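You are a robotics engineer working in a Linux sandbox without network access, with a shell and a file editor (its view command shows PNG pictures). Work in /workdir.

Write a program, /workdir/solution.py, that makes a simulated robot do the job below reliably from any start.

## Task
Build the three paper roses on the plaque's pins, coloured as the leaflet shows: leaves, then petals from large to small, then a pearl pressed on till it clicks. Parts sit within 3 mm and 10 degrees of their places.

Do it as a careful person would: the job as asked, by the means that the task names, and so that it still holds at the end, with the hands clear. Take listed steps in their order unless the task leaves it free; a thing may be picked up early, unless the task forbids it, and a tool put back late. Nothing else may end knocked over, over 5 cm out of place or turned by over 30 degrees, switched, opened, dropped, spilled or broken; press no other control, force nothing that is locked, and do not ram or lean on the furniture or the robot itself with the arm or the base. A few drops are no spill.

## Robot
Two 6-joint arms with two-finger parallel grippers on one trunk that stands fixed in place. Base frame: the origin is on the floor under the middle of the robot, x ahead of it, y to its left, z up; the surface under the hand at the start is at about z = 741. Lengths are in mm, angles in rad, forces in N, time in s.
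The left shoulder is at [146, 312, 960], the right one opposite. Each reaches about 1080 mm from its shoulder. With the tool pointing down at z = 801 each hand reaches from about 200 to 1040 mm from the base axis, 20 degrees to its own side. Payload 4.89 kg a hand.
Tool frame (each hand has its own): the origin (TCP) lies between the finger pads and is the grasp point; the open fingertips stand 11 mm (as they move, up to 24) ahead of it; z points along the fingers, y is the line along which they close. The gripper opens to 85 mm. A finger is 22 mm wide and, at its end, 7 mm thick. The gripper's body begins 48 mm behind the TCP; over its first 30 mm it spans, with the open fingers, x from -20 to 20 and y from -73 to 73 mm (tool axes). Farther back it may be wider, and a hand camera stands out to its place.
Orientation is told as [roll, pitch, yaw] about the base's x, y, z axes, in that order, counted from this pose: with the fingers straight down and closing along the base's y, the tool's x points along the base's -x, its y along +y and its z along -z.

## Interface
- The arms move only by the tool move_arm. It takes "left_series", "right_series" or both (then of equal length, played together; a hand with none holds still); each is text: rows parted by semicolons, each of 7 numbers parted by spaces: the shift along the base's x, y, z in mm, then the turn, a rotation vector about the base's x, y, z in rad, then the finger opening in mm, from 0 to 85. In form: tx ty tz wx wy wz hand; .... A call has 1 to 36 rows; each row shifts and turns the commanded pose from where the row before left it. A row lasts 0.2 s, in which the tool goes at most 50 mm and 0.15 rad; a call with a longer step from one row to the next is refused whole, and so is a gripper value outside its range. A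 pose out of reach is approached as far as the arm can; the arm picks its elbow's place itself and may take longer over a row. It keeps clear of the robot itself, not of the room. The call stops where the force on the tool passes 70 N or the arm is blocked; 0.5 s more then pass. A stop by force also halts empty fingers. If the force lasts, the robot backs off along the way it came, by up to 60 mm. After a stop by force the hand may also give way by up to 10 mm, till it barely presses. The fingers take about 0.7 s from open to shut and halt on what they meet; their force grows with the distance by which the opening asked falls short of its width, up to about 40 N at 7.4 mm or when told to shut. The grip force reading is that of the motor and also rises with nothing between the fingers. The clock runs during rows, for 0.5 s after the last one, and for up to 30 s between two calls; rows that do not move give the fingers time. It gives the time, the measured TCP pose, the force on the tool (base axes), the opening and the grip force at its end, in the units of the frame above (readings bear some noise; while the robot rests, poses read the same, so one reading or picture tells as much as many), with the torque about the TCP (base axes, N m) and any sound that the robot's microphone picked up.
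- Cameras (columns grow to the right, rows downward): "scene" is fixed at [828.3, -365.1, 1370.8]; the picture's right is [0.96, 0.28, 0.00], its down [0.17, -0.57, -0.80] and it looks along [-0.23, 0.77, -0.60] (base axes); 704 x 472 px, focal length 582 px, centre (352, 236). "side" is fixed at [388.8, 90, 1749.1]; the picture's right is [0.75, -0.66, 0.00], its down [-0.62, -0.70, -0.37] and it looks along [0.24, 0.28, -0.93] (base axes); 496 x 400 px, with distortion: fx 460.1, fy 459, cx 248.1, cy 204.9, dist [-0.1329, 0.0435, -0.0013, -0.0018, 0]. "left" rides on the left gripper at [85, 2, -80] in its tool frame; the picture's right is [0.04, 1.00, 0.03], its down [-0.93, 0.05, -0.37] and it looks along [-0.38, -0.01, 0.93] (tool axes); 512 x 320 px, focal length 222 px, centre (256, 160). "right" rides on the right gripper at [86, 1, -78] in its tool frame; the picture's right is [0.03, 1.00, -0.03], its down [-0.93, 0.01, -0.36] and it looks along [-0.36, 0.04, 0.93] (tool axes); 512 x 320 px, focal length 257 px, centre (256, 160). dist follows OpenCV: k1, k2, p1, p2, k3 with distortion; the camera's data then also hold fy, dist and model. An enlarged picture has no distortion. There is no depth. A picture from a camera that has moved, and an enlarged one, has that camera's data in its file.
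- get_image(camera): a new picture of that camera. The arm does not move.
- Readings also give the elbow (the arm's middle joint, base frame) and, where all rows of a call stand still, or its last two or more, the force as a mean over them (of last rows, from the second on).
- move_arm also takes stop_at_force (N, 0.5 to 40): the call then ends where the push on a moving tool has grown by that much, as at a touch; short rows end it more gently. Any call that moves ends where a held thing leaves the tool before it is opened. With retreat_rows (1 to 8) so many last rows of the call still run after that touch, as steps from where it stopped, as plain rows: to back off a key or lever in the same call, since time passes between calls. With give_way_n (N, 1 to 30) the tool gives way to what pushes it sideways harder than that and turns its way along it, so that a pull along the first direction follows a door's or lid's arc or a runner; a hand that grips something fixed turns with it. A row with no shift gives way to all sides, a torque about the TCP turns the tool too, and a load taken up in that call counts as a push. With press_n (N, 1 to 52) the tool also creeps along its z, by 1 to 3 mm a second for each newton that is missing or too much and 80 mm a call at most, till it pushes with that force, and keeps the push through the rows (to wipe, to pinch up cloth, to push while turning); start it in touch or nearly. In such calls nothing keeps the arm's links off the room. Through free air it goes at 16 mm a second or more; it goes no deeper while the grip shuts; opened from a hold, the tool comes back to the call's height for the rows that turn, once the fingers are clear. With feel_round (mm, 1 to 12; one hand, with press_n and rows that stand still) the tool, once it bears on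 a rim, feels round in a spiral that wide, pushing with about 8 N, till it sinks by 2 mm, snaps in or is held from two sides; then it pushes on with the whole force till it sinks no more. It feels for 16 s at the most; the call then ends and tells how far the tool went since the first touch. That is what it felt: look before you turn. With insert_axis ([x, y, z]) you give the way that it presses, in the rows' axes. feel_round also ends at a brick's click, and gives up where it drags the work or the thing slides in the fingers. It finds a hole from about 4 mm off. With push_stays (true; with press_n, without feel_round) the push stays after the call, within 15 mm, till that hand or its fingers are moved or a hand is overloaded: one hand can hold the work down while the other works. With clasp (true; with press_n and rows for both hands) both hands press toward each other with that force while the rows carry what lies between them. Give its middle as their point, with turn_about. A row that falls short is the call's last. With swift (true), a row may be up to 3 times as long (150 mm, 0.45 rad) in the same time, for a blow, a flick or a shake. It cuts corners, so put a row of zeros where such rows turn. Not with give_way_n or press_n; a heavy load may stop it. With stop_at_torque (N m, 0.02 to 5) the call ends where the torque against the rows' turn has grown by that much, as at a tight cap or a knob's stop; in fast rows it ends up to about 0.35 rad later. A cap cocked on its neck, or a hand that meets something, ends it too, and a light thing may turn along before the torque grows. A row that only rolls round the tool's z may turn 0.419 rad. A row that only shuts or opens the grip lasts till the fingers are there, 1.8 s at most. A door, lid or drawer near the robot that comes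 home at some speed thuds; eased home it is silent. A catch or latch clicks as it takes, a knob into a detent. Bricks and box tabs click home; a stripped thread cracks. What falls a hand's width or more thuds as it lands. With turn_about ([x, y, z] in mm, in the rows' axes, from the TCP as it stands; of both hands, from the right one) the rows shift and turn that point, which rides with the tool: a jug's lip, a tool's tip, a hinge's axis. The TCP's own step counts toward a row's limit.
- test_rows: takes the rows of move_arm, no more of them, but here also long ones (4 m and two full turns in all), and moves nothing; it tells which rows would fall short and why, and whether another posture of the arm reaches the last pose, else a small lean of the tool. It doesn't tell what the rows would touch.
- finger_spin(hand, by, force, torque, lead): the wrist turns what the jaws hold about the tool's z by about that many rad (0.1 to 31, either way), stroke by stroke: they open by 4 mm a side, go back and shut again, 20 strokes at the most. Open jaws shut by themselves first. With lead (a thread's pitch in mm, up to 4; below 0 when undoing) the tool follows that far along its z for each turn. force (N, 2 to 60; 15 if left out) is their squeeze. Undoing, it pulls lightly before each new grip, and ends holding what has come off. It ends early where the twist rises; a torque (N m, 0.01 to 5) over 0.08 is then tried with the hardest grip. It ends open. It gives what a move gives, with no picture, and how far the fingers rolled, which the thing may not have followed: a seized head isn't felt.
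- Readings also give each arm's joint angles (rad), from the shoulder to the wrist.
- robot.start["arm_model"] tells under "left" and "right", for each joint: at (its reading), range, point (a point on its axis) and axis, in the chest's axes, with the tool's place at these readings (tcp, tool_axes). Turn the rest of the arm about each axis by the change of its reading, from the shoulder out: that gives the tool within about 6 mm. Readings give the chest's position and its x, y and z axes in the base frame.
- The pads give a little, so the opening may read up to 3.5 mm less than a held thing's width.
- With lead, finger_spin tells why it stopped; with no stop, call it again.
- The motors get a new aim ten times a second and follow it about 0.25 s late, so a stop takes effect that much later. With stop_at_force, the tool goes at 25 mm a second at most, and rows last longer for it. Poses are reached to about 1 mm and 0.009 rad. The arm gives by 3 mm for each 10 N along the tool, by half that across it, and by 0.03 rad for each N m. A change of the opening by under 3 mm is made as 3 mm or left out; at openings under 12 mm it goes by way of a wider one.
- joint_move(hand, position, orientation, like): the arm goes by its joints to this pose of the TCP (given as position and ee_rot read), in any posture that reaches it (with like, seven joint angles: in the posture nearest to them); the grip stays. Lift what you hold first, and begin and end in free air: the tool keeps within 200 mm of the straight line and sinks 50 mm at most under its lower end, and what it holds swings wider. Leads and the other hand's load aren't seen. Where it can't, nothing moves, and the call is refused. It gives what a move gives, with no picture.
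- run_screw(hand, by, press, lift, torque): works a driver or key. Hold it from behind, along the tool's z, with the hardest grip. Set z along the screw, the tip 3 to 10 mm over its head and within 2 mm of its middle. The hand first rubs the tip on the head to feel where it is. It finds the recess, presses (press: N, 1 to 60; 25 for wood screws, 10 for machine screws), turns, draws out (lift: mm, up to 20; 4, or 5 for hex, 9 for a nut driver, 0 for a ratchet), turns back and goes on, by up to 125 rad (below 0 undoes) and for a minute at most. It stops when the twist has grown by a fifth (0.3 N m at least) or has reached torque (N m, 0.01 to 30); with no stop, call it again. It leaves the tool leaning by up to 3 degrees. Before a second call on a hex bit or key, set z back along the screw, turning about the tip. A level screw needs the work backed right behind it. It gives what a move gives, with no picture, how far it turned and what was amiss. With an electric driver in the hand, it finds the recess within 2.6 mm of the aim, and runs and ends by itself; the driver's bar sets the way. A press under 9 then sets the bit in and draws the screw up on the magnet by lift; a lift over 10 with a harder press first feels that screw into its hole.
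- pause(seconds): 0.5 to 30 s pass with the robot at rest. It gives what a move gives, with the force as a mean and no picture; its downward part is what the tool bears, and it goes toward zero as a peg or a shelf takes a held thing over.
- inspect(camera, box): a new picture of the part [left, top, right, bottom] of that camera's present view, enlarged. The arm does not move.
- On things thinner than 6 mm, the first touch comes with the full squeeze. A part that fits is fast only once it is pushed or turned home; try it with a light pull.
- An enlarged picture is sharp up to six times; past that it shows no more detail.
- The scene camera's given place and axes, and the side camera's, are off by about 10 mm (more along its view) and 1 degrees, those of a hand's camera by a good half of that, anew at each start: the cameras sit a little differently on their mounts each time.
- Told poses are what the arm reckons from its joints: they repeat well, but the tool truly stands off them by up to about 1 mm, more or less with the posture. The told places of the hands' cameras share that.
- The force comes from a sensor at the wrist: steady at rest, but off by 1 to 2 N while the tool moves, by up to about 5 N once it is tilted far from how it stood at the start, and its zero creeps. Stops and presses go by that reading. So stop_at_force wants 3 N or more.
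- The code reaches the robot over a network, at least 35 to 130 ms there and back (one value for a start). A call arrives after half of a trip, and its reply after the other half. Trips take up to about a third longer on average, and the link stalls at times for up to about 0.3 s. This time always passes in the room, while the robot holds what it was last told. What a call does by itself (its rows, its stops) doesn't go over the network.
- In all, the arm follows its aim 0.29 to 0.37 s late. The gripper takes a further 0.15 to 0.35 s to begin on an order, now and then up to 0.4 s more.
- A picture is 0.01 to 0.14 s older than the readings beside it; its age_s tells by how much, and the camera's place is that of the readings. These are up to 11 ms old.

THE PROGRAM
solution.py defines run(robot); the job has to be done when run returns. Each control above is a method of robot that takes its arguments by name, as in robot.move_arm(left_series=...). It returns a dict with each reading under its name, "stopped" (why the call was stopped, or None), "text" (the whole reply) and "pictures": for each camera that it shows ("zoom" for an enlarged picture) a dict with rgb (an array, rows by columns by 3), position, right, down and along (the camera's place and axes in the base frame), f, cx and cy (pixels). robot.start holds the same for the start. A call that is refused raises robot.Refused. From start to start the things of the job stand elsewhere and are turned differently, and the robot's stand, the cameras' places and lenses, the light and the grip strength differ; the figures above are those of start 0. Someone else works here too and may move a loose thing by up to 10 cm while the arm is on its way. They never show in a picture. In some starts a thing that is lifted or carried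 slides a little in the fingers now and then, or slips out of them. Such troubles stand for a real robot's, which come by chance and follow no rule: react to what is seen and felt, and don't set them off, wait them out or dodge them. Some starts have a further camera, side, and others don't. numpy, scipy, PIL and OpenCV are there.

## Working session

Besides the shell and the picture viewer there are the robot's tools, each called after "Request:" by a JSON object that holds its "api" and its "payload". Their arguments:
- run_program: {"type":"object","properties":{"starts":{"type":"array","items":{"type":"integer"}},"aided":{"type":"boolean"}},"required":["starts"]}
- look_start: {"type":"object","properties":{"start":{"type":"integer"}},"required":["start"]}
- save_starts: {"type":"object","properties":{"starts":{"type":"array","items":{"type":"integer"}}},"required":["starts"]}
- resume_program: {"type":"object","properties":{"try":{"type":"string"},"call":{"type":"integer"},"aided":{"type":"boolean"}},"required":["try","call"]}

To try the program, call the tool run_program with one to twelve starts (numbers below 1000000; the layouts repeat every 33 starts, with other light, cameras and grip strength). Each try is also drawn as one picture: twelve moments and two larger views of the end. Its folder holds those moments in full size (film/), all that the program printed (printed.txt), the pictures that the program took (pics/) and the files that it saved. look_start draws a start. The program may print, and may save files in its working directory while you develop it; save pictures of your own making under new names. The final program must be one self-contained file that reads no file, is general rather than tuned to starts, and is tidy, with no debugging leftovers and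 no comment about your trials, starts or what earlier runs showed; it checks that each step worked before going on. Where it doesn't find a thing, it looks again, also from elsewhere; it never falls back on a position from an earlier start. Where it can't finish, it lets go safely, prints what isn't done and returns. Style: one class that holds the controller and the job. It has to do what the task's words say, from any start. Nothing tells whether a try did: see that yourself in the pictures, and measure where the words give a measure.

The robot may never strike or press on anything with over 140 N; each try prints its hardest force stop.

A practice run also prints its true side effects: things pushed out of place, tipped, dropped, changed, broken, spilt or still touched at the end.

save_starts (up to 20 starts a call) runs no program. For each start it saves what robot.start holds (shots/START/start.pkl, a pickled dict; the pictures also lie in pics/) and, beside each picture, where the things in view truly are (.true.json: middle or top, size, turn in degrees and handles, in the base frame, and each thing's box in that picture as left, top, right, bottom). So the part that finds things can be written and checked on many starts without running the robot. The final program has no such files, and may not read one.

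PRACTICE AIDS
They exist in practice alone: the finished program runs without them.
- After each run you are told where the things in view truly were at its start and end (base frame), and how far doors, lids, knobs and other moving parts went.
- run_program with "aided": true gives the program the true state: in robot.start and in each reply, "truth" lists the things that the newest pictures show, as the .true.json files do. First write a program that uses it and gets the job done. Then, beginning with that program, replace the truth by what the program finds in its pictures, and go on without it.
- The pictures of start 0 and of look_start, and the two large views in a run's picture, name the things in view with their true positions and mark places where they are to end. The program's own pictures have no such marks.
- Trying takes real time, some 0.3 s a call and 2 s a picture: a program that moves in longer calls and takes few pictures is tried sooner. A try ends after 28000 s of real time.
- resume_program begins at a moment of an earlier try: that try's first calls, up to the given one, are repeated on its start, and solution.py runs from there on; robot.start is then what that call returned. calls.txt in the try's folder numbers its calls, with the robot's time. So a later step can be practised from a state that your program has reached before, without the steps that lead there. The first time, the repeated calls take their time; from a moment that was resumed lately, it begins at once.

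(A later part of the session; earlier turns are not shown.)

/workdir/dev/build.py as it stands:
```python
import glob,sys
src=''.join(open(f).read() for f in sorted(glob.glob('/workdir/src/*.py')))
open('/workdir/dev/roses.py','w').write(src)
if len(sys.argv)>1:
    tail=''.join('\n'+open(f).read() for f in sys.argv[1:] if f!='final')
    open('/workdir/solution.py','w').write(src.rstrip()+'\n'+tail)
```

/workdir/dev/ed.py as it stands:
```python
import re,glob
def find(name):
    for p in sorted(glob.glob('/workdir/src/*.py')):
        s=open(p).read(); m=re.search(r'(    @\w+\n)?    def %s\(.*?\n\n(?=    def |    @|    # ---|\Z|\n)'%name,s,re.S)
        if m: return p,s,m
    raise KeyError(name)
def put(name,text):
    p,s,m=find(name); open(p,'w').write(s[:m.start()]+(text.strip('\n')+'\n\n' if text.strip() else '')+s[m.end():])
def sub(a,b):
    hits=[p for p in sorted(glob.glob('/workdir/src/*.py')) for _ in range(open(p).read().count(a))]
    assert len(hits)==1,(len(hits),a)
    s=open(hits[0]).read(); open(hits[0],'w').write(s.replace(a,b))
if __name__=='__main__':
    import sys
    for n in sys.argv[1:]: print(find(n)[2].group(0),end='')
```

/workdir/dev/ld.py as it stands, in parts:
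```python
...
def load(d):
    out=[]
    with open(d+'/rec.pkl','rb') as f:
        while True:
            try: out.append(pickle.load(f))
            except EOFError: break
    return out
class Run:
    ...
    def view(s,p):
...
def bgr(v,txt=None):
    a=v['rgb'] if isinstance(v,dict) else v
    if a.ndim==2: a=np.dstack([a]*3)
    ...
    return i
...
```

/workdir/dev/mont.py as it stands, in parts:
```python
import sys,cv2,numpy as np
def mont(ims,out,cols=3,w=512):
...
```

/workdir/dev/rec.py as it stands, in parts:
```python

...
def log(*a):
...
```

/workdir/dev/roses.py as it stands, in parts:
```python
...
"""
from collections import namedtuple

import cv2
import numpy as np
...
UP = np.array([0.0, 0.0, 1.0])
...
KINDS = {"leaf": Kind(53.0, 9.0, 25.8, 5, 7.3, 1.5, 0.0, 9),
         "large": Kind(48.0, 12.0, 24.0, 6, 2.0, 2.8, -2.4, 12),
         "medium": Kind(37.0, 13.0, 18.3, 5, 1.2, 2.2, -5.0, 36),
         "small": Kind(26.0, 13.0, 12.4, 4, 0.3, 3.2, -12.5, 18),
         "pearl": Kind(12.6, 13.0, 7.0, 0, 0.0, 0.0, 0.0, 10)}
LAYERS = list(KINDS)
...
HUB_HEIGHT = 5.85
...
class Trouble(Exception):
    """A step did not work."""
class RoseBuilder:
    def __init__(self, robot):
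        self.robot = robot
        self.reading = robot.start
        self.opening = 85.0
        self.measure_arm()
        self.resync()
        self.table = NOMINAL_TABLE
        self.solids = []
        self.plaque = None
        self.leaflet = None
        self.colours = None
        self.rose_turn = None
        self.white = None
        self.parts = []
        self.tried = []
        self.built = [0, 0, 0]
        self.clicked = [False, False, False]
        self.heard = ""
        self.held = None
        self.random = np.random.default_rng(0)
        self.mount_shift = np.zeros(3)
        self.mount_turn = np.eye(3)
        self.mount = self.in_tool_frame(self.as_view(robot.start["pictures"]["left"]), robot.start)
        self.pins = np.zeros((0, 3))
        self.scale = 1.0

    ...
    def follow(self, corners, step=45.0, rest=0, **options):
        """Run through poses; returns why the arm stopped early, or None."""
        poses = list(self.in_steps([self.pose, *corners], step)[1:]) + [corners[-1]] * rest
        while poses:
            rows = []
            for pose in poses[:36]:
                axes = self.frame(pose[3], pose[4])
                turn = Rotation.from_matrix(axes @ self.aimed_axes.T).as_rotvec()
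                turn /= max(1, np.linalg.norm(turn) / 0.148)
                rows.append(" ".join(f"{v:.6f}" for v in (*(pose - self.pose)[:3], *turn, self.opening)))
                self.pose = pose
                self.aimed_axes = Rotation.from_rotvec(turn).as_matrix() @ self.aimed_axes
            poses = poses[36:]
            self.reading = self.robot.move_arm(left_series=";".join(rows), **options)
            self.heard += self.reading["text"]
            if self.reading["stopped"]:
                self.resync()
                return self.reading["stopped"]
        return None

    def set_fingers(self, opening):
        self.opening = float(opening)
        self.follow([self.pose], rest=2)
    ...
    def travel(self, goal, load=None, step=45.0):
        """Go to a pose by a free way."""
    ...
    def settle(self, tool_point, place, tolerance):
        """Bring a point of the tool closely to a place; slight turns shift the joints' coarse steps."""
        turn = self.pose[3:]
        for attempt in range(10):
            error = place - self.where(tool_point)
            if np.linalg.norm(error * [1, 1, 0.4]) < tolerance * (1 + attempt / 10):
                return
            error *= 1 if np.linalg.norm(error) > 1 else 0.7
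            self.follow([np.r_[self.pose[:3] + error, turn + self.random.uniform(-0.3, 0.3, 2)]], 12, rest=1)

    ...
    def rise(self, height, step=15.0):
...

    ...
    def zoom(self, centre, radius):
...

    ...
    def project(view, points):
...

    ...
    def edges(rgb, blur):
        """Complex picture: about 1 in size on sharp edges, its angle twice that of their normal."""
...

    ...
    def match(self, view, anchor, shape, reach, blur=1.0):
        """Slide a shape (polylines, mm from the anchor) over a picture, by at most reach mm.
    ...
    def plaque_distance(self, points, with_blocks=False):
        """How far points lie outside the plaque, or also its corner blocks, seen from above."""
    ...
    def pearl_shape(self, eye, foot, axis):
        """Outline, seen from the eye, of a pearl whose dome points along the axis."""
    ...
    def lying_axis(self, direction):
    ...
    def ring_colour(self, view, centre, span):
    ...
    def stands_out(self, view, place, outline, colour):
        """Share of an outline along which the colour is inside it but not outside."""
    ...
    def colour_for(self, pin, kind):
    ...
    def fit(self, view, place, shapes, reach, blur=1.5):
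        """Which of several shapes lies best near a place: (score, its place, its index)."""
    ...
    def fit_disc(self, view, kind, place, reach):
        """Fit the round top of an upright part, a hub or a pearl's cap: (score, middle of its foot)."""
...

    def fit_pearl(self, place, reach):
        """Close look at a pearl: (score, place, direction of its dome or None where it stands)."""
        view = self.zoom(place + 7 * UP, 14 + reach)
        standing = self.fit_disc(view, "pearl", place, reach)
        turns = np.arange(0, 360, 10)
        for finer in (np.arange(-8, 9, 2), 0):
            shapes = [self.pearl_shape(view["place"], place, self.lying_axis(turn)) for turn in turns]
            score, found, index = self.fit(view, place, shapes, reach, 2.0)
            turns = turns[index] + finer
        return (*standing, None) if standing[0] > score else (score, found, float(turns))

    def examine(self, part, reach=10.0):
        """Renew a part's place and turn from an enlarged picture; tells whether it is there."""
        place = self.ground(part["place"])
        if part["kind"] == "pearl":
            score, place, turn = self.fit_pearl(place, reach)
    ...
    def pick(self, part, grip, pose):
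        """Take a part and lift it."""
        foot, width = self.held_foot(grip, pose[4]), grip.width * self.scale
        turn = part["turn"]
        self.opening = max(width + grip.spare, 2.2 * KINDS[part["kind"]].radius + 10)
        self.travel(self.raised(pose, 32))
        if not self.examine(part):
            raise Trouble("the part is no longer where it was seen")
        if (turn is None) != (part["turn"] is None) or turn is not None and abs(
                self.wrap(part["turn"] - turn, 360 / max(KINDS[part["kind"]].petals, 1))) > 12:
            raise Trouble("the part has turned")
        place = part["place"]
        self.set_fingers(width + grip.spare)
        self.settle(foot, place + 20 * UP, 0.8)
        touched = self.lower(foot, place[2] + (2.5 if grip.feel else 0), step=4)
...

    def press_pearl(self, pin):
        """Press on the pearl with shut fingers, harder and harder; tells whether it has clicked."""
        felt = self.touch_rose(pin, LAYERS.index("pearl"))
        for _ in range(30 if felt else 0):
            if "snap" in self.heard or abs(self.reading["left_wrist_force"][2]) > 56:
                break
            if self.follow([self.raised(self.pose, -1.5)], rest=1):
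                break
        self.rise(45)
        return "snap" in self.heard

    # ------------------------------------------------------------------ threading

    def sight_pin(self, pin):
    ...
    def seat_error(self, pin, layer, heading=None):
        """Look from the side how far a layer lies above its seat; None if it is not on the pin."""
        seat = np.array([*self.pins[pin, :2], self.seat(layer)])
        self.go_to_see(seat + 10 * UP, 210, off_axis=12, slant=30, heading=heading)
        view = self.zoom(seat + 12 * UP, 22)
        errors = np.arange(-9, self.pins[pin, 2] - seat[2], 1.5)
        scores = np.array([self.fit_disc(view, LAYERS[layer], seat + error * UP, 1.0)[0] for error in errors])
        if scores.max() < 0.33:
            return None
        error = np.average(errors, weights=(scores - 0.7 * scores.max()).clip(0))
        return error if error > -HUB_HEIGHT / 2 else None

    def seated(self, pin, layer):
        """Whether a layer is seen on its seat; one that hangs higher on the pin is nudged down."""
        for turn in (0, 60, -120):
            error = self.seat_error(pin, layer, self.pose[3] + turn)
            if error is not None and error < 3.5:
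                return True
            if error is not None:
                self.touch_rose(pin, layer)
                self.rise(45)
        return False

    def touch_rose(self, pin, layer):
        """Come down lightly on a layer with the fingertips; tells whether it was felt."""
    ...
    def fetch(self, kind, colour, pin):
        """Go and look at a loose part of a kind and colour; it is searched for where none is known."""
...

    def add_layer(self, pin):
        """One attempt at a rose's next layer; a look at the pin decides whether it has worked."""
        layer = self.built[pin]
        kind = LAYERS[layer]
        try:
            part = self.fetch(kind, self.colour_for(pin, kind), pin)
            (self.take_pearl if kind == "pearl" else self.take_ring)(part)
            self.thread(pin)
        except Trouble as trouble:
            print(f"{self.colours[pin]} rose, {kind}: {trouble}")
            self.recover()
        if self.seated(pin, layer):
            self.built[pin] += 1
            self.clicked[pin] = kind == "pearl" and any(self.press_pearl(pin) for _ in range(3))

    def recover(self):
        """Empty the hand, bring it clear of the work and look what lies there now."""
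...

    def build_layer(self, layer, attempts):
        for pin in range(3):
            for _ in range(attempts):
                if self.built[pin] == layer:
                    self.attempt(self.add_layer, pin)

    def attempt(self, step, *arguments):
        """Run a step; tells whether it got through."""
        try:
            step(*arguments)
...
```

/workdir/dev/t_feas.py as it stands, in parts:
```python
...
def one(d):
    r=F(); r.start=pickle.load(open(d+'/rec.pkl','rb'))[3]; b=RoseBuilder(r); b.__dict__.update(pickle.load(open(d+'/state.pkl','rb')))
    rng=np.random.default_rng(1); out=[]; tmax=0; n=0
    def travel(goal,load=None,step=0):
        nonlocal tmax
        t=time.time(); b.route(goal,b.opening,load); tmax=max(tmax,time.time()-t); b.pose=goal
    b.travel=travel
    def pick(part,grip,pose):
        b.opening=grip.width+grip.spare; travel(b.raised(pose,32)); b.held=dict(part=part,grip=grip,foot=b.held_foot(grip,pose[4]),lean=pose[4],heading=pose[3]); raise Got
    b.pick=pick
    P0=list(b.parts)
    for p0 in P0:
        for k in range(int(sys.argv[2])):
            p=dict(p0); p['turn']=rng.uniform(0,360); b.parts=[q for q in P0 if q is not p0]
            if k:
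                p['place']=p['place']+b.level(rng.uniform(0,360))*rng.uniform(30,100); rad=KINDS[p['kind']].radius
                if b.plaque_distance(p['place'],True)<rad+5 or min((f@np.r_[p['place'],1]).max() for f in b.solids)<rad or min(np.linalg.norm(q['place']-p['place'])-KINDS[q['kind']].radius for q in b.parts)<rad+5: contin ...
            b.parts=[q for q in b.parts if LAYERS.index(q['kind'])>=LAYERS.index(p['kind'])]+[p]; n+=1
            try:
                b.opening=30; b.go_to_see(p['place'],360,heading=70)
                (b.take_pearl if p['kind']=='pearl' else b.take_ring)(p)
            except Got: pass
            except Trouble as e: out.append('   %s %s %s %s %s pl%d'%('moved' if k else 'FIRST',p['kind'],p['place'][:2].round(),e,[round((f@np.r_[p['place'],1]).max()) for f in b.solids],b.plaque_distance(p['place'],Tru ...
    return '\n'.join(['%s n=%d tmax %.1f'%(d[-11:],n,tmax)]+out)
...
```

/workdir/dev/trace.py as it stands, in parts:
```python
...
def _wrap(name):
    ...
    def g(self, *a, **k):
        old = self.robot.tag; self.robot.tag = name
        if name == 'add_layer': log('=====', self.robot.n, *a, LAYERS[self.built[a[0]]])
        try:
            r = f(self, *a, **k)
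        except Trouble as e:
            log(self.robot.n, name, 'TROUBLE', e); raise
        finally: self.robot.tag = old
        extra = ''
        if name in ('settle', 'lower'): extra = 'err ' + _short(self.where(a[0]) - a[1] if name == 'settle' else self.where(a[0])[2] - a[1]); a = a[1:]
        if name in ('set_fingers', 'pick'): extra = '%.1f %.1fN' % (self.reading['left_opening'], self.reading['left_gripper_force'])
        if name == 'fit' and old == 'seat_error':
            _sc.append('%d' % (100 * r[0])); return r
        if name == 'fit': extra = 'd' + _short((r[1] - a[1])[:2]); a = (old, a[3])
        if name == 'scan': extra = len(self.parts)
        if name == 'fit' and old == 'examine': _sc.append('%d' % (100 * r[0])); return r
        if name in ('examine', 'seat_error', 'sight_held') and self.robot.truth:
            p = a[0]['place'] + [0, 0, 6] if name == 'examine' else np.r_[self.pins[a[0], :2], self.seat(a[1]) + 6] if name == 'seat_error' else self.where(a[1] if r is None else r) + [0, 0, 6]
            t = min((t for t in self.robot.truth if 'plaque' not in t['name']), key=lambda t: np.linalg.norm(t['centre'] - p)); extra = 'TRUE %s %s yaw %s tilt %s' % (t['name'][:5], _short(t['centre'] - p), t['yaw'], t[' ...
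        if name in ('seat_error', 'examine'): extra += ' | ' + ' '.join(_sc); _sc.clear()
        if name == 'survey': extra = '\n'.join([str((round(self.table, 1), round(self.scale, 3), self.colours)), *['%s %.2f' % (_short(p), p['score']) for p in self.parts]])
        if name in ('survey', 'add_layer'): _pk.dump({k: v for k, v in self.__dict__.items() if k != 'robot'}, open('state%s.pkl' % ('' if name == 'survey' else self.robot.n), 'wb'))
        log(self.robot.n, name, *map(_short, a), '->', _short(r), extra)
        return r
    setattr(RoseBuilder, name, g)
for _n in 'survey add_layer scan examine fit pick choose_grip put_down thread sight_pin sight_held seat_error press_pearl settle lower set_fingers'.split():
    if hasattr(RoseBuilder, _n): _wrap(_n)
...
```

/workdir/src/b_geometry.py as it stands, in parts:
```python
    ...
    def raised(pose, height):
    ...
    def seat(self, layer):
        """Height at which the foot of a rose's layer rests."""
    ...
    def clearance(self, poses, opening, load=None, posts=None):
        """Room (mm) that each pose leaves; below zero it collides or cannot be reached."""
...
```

```bash
cd /workdir && sed -i "s/p\['turn'\]=rng.uniform(0,360)/p['turn']=rng.uniform(0,360\/max(1,KINDS[p['kind']].petals))/" dev/t_feas.py && OMP_NUM_THREADS=1 python3 dev/t_feas.py '02[78]*' 8; cat > dev/sc.py <<'E'
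import re,glob,sys,collections,numpy as np
D=collections.defaultdict(list)
for f in sorted(glob.glob('/workdir/runs/%s/log.txt'%sys.argv[1])):
    for l in open(f):
        m=re.match(r'(\d+) examine \{(\w+) (\w+) \[(.*?)\] (.*?)\} -> (\w+) TRUE (\w+) +\[(.*?)\] yaw \S+ tilt (\d+) \| (.*)',l)
        if not m: continue
        e=np.array(m[8].split(),float); real=m[2].startswith(m[7]) and np.hypot(*e[:2])<10; s=[int(x) for x in m[10].split()]
        sc=max(s) if m[2]=='pearl' else min(s)
        D[(m[2],'real' if real else 'FALSE','up' if m[2]=='pearl' and s[0]>s[2] else '')].append(sc)
for k in sorted(D): v=sorted(D[k]); print(k,len(v),v[:10] if k[1]=='real' else v[::-1][:14])
E
python3 dev/sc.py '02[6-8]*'
```

```text
027_start10 n=90 tmax 0.2
   FIRST pearl [1059.  335.] no room for the hand [149, -10, 85, 792, 458, 580] pl236
   moved pearl [1117.  380.] no room for the hand [94, 16, 35, 847, 527, 633] pl287
027_start11 n=81 tmax 0.1
027_start12 n=94 tmax 0.1
/027_start7 n=89 tmax 0.2
   moved small [969. 702.] no room for the hand [14, 131, 160, 928, 541, 707] pl163
/027_start8 n=95 tmax 0.1
   moved small [953. 476.] no room for the hand [134, 43, 74, 807, 431, 589] pl224
/027_start9 n=83 tmax 0.2
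   moved pearl [ 860. -116.] no room for the hand [618, 75, 183, 322, 28, 138] pl188
028_start16 n=93 tmax 0.2
   moved leaf [1089.  276.] no room for the hand [78, 58, 71, 862, 524, 665] pl247
   moved pearl [ 945. -215.] no room for the hand [588, 27, 104, 352, 78, 174] pl213
   moved pearl [ 938. -224.] no room for the hand [599, 38, 108, 342, 67, 165] pl209
028_start17 n=86 tmax 0.2
028_start19 n=87 tmax 0.2
028_start20 n=88 tmax 0.3
   moved pearl [1094.  295.] no room for the hand [104, 16, 66, 837, 478, 616] pl252
   moved pearl [1081.  313.] no room for the hand [88, 32, 83, 853, 485, 630] pl236
   moved pearl [1095.  344.] no room for the hand [56, 64, 75, 885, 517, 663] pl244
   moved leaf [ 889. -183.] no room for the hand [612, 63, 170, 329, 45, 148] pl184
028_start29 n=102 tmax 0.1
   FIRST pearl [858. 394.] no room for the hand [195, 201, 326, 743, 404, 571] pl-6
028_start43 n=91 tmax 0.2
   moved small [1103.  397.] no room for the hand [78, 46, 46, 861, 533, 645] pl270
   moved small [1113.  441.] no room for the hand [33, 91, 44, 906, 576, 690] pl272
   moved small [1102.  394.] no room for the hand [81, 43, 47, 858, 530, 642] pl269
('large', 'FALSE', '') 3 [5, 3, 1]
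('large', 'real', '') 90 [36, 50, 62, 65, 66, 66, 67, 69, 72, 73]
('leaf', 'FALSE', '') 1 [4]
('leaf', 'real', '') 90 [44, 47, 48, 48, 49, 49, 49, 52, 53, 53]
('medium', 'FALSE', '') 9 [9, 8, 7, 6, 6, 6, 5, 3, 0]
('medium', 'real', '') 92 [52, 59, 63, 66, 70, 71, 71, 72, 72, 73]
('pearl', 'FALSE', '') 55 [49, 49, 49, 47, 47, 47, 42, 42, 42, 40, 39, 39, 39, 38]
('pearl', 'real', '') 114 [48, 49, 51, 51, 53, 54, 56, 57, 59, 60]
('pearl', 'real', 'up') 70 [48, 53, 54, 56, 59, 59, 60, 60, 62, 63]
('small', 'FALSE', '') 28 [12, 11, 11, 10, 10, 10, 10, 9, 9, 9, 8, 8, 8, 8]
('small', 'real', '') 110 [39, 50, 55, 58, 58, 59, 63, 63, 63, 65]
```

```bash
cd /workdir && cat > /tmp/t5.py <<'E'
import sys; sys.path.insert(0,'/workdir/dev')
from ld import *
import re
A=[];B=[]
for f in sorted(glob.glob('/workdir/runs/02[6-8]*/log.txt')):
    R=None
    for l in open(f):
        m=re.match(r'(\d+) examine \{(pearl) (\w+) \[(.*?)\] (.*?)\} -> (\w+) TRUE (\w+) +\[(.*?)\] yaw \S+ tilt (\d+) \| (.*)',l)
        if not m: continue
        e=np.array(m[8].split(),float); real=m[2].startswith(m[7]) and np.hypot(*e[:2])<10; s=[int(x) for x in m[10].split()]
        if (real and max(s)<57) or (not real and max(s)>36):
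            if R is None: R=Run(f[:-8]); R.b.__dict__.update(pickle.load(open(R.d+'/state.pkl','rb')))
            v=R.view([p for p in R.pics if p[5]==int(m[1])][0]); c=R.b.project(v,np.array(m[4].split(),float)+6*UP)
            im=cv2.getRectSubPix(v['rgb'],(200,200),tuple(map(float,c)))
            (A if real else B).append(bgr(im,'%s %s %s %s'%('R' if real else 'F',f.split('start')[1][:-8],m[1],m[10])))
mont(A+B,'/tmp/m.png',7,200)
E
python3 /tmp/t5.py
```

```text
(no output)
```

View /tmp/m.png

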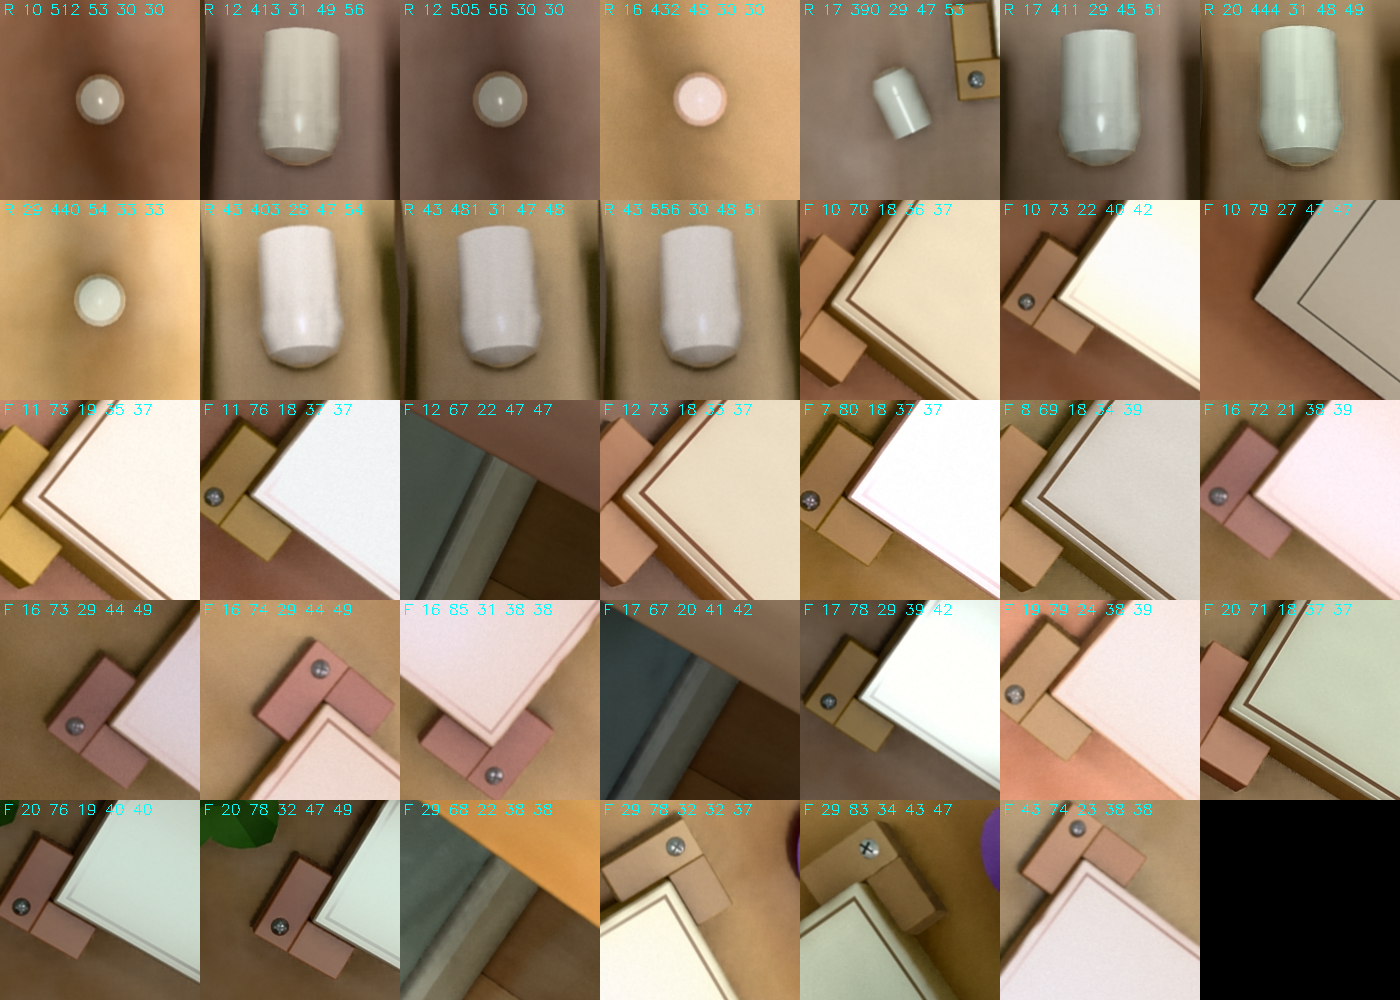

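```bash
cd /workdir && cat > /tmp/t6.py <<'E'
import sys; sys.path.insert(0,'/workdir/dev')
from ld import *
import re
D=[]
for f in sorted(glob.glob('/workdir/runs/02[6-8]*/log.txt')):
    R=None
    for l in open(f):
        m=re.match(r'(\d+) examine \{(pearl) (\w+) \[(.*?)\] (.*?)\} -> (\w+) TRUE (\w+) +\[(.*?)\] yaw \S+ tilt (\d+) \| (.*)',l)
        if not m or m[6]!='True': continue
        e=np.array(m[8].split(),float); real=m[2].startswith(m[7]) and np.hypot(*e[:2])<10; s=[int(x) for x in m[10].split()]
        if R is None: R=Run(f[:-8]); R.b.__dict__.update(pickle.load(open(R.d+'/state.pkl','rb'))); b=R.b
        v=R.view([p for p in R.pics if p[5]==int(m[1])][0]); place=np.array(m[4].split(),float)
        if m[5]=='None': continue
        o=b.pearl_shape(v['place'],place,b.lying_axis(float(m[5])))[0]
        r=[]
        for blur in (2.0,3.0):
            E=b.edges(v['rgb'],blur); px=b.project(v,place+o); t=np.gradient(px,axis=0)@[1,1j]
            al=-(ndimage.map_coordinates(E,px.T[::-1],order=1)*(abs(t)/t)**2).real
            r+=[ndimage.uniform_filter1d(al,w,mode='wrap').min() for w in (20,27,36)]
        col=b.ring_colour(v,place+6*UP,(2,4.5)); r.append(b.stands_out(v,place,o,col))
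        D.append([real,max(s)/100,*r])
D=np.array(D)
print('real min',np.sort(D[D[:,0]==1],0)[:4]); print('false max',np.sort(D[D[:,0]==0],0)[-4:])
E
python3 /tmp/t6.py
```

```text
real min [[1.   0.48 0.06 0.11 0.27 0.07 0.14 0.32 0.96]
 [1.   0.49 0.06 0.17 0.32 0.12 0.25 0.37 0.97]
 [1.   0.51 0.09 0.17 0.33 0.14 0.28 0.38 0.99]
 [1.   0.51 0.12 0.22 0.33 0.17 0.3  0.4  0.99]]
false max [[ 0.    0.47 -0.01  0.11  0.27 -0.    0.16  0.33  0.71]
 [ 0.    0.49 -0.01  0.15  0.28  0.    0.18  0.36  0.71]
 [ 0.    0.49  0.    0.15  0.29  0.04  0.22  0.37  0.79]
 [ 0.    0.49  0.02  0.17  0.32  0.05  0.23  0.39  0.85]]
```

```bash
cd /workdir && cat > dev/sl.py <<'E'
import re,glob,sys,numpy as np
for f in sorted(glob.glob('/workdir/runs/%s/log.txt'%sys.argv[1])):
    o=[]
    for l in open(f):
        m=re.match(r'(\d+) sight_held (\w+) \[(.*?)\] 8 -> (.*?) TRUE \w+ +\[(.*?)\] yaw \S+ tilt (\d+)',l)
        if 'held thing' in l: o.append('LEFT@'+l.split()[0])
        if 'thud' in l or 'crack' in l: o.append(l[:80])
        if not m: continue
        if m[4]=='None': o.append('%s %s None tilt %s'%(m[1],m[2],m[6])); continue
        a=np.array(m[3].split(),float); c=np.array(m[4][1:-1].split(),float); e=np.array(m[5].split(),float); e[2]-={'leaf':-1.4,'pearl':3}.get(m[2],0.2)
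        if np.linalg.norm(c-a)>1.6 or abs(e[2])>1.5 or int(m[6])>5 or np.hypot(*e[:2])>1.2: o.append('%s %s d%.1f e%s tilt %s'%(m[1],m[2],np.linalg.norm(c-a),e.round(1),m[6]))
    print(f[14:-8],' | '.join(o))
E
python3 dev/sl.py '02[6-8]*'
```

```text
026_start1 LEFT@248 | LEFT@284 | LEFT@498 | LEFT@546
026_start5 LEFT@312 | LEFT@456 | LEFT@563
026_start6 LEFT@192 | LEFT@561 | LEFT@596
027_start10 
027_start11 234 large d0.5 e[0.7 1.1 0.1] tilt 0 | 261 medium d0.3 e[1.  0.7 0.7] tilt 0 | 283 medium d0.3 e[0.2 1.2 0.1] tilt 0 | 377 small d0.1 e[0.5 0.4 1.7] tilt 0
027_start12 279 medium d0.6 e[-0.8  1.1  0.5] tilt 0 | 306 medium d0.5 e[-0.2  1.2  0.1] tilt 0 | 569 pearl d0.7 e[-0.9  1.4  0.6] tilt 0
027_start7 
027_start8 
027_start9 198 large d0.6 e[-0.1 -1.  -2. ] tilt 0
028_start16 134 leaf d0.6 e[-0.9 -1.2 -0.1] tilt 0
028_start17 
028_start19 
028_start20 
028_start29 
028_start43 
```

```bash
cd /workdir && cat > /tmp/e.py <<'E'
import sys; sys.path.insert(0,'/workdir/dev')
from ed import *
put('fit_pearl','''
    def fit_pearl(self, place, reach):
        """Close look at a pearl: (score, place, direction of its dome or None where it stands)."""
        view = self.zoom(place + 7 * UP, 14 + reach)
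        standing = self.fit_disc(view, "pearl", place, reach)
        turns = np.arange(0, 360, 10)
        for finer in (np.arange(-8, 9, 2), 0):
            shapes = [self.pearl_shape(view["place"], place, self.lying_axis(turn)) for turn in turns]
            score, found, index = self.fit(view, place, shapes, reach, 2.0)
            turns = turns[index] + finer
        if score < 0.56 and self.plaque_distance(found, with_blocks=True) > -14:
            colour = self.ring_colour(view, found + 6 * UP, (2, 4.5))
            score *= self.stands_out(view, found, shapes[index][0], colour) ** 3
        return (*standing, None) if standing[0] > max(score, 0.4) else (score, found, float(turns))
''')
sub('''        self.opening = max(width + grip.spare, 2.2 * KINDS[part["kind"]].radius + 10)
        self.travel(self.raised(pose, 32))
''','''        hover = self.raised(pose, 32)
        openings = np.linspace(width + grip.spare, max(width + grip.spare, 2.2 * KINDS[part["kind"]].radius + 10), 8)
        self.opening = max((gap for gap in openings if self.clearance(hover, gap) > 2), default=openings[0])
        self.travel(hover)
''')
put('seated','''
    def seated(self, pin, layer):
        """Whether a layer is seen on its seat; one that hangs higher on the pin is nudged down."""
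        for turn in (0, 60, -120):
            with suppress(Trouble):
                error = self.seat_error(pin, layer, self.pose[3] + turn)
                if error < 3.5:
                    return error > -HUB_HEIGHT / 2
                self.touch_rose(pin, layer)
                self.rise(45)
        return False
''')
sub('''how far a layer lies above its seat; None if it is not on the pin."""''','''how far the topmost part on a pin lies above this layer's seat."""''')
sub('''            return None
        error = np.average(errors, weights=(scores - 0.7 * scores.max()).clip(0))
        return error if error > -HUB_HEIGHT / 2 else None
''','''            raise Trouble("nothing shows on the pin")
        return np.average(errors, weights=(scores - 0.7 * scores.max()).clip(0))
''')
sub("from collections import namedtuple\n","from collections import namedtuple\nfrom contextlib import suppress\n")
put('add_layer','''
    def add_layer(self, pin):
        """One attempt at a rose's next layer; a look at the pin decides whether it has worked."""
        layer = self.built[pin]
        kind = LAYERS[layer]
        part = self.fetch(kind, self.colour_for(pin, kind), pin)
        (self.take_pearl if kind == "pearl" else self.take_ring)(part)
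        if not self.attempt(self.thread, pin):
            self.recover()
        if not self.seated(pin, layer):
            raise Trouble(f"the {self.colours[pin]} rose's {kind} part is not on its seat")
        self.built[pin] += 1
''')
put('build_layer','''
    def build_layer(self, layer, attempts):
        for pin in range(3):
            for _ in range(attempts):
                if self.built[pin] == layer and not self.attempt(self.add_layer, pin):
                    self.attempt(self.recover)
                if self.built[pin] == len(LAYERS) and not self.clicked[pin]:
                    self.attempt(self.press_pearl, pin)
''')
put('press_pearl','''
    def press_pearl(self, pin):
        """Press on the pearl with shut fingers, harder and harder, until it clicks."""
        felt = self.touch_rose(pin, LAYERS.index("pearl"))
        for _ in range(30 if felt else 0):
            if self.clicked[pin] or abs(self.reading["left_wrist_force"][2]) > 56:
                break
            if self.follow([self.raised(self.pose, -1.5)], rest=1):
                break
        self.rise(45)
        if not self.clicked[pin]:
            raise Trouble("the pearl does not click")
''')
sub('''            self.heard += self.reading["text"]
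''','''            if "snap" in self.reading["text"] and len(self.pins):
                self.clicked[np.linalg.norm(self.pins - self.position, axis=1).argmin()] = True
''')
sub('''        self.heard = ""
        for attempt''','''        for attempt''')
sub('''        self.heard = ""
''','')
E
python3 /tmp/e.py; python3 dev/build.py dev/rec.py dev/trace.py; python3 -c "import solution"; grep -n heard src/*.py
```

```text
(no output)
```

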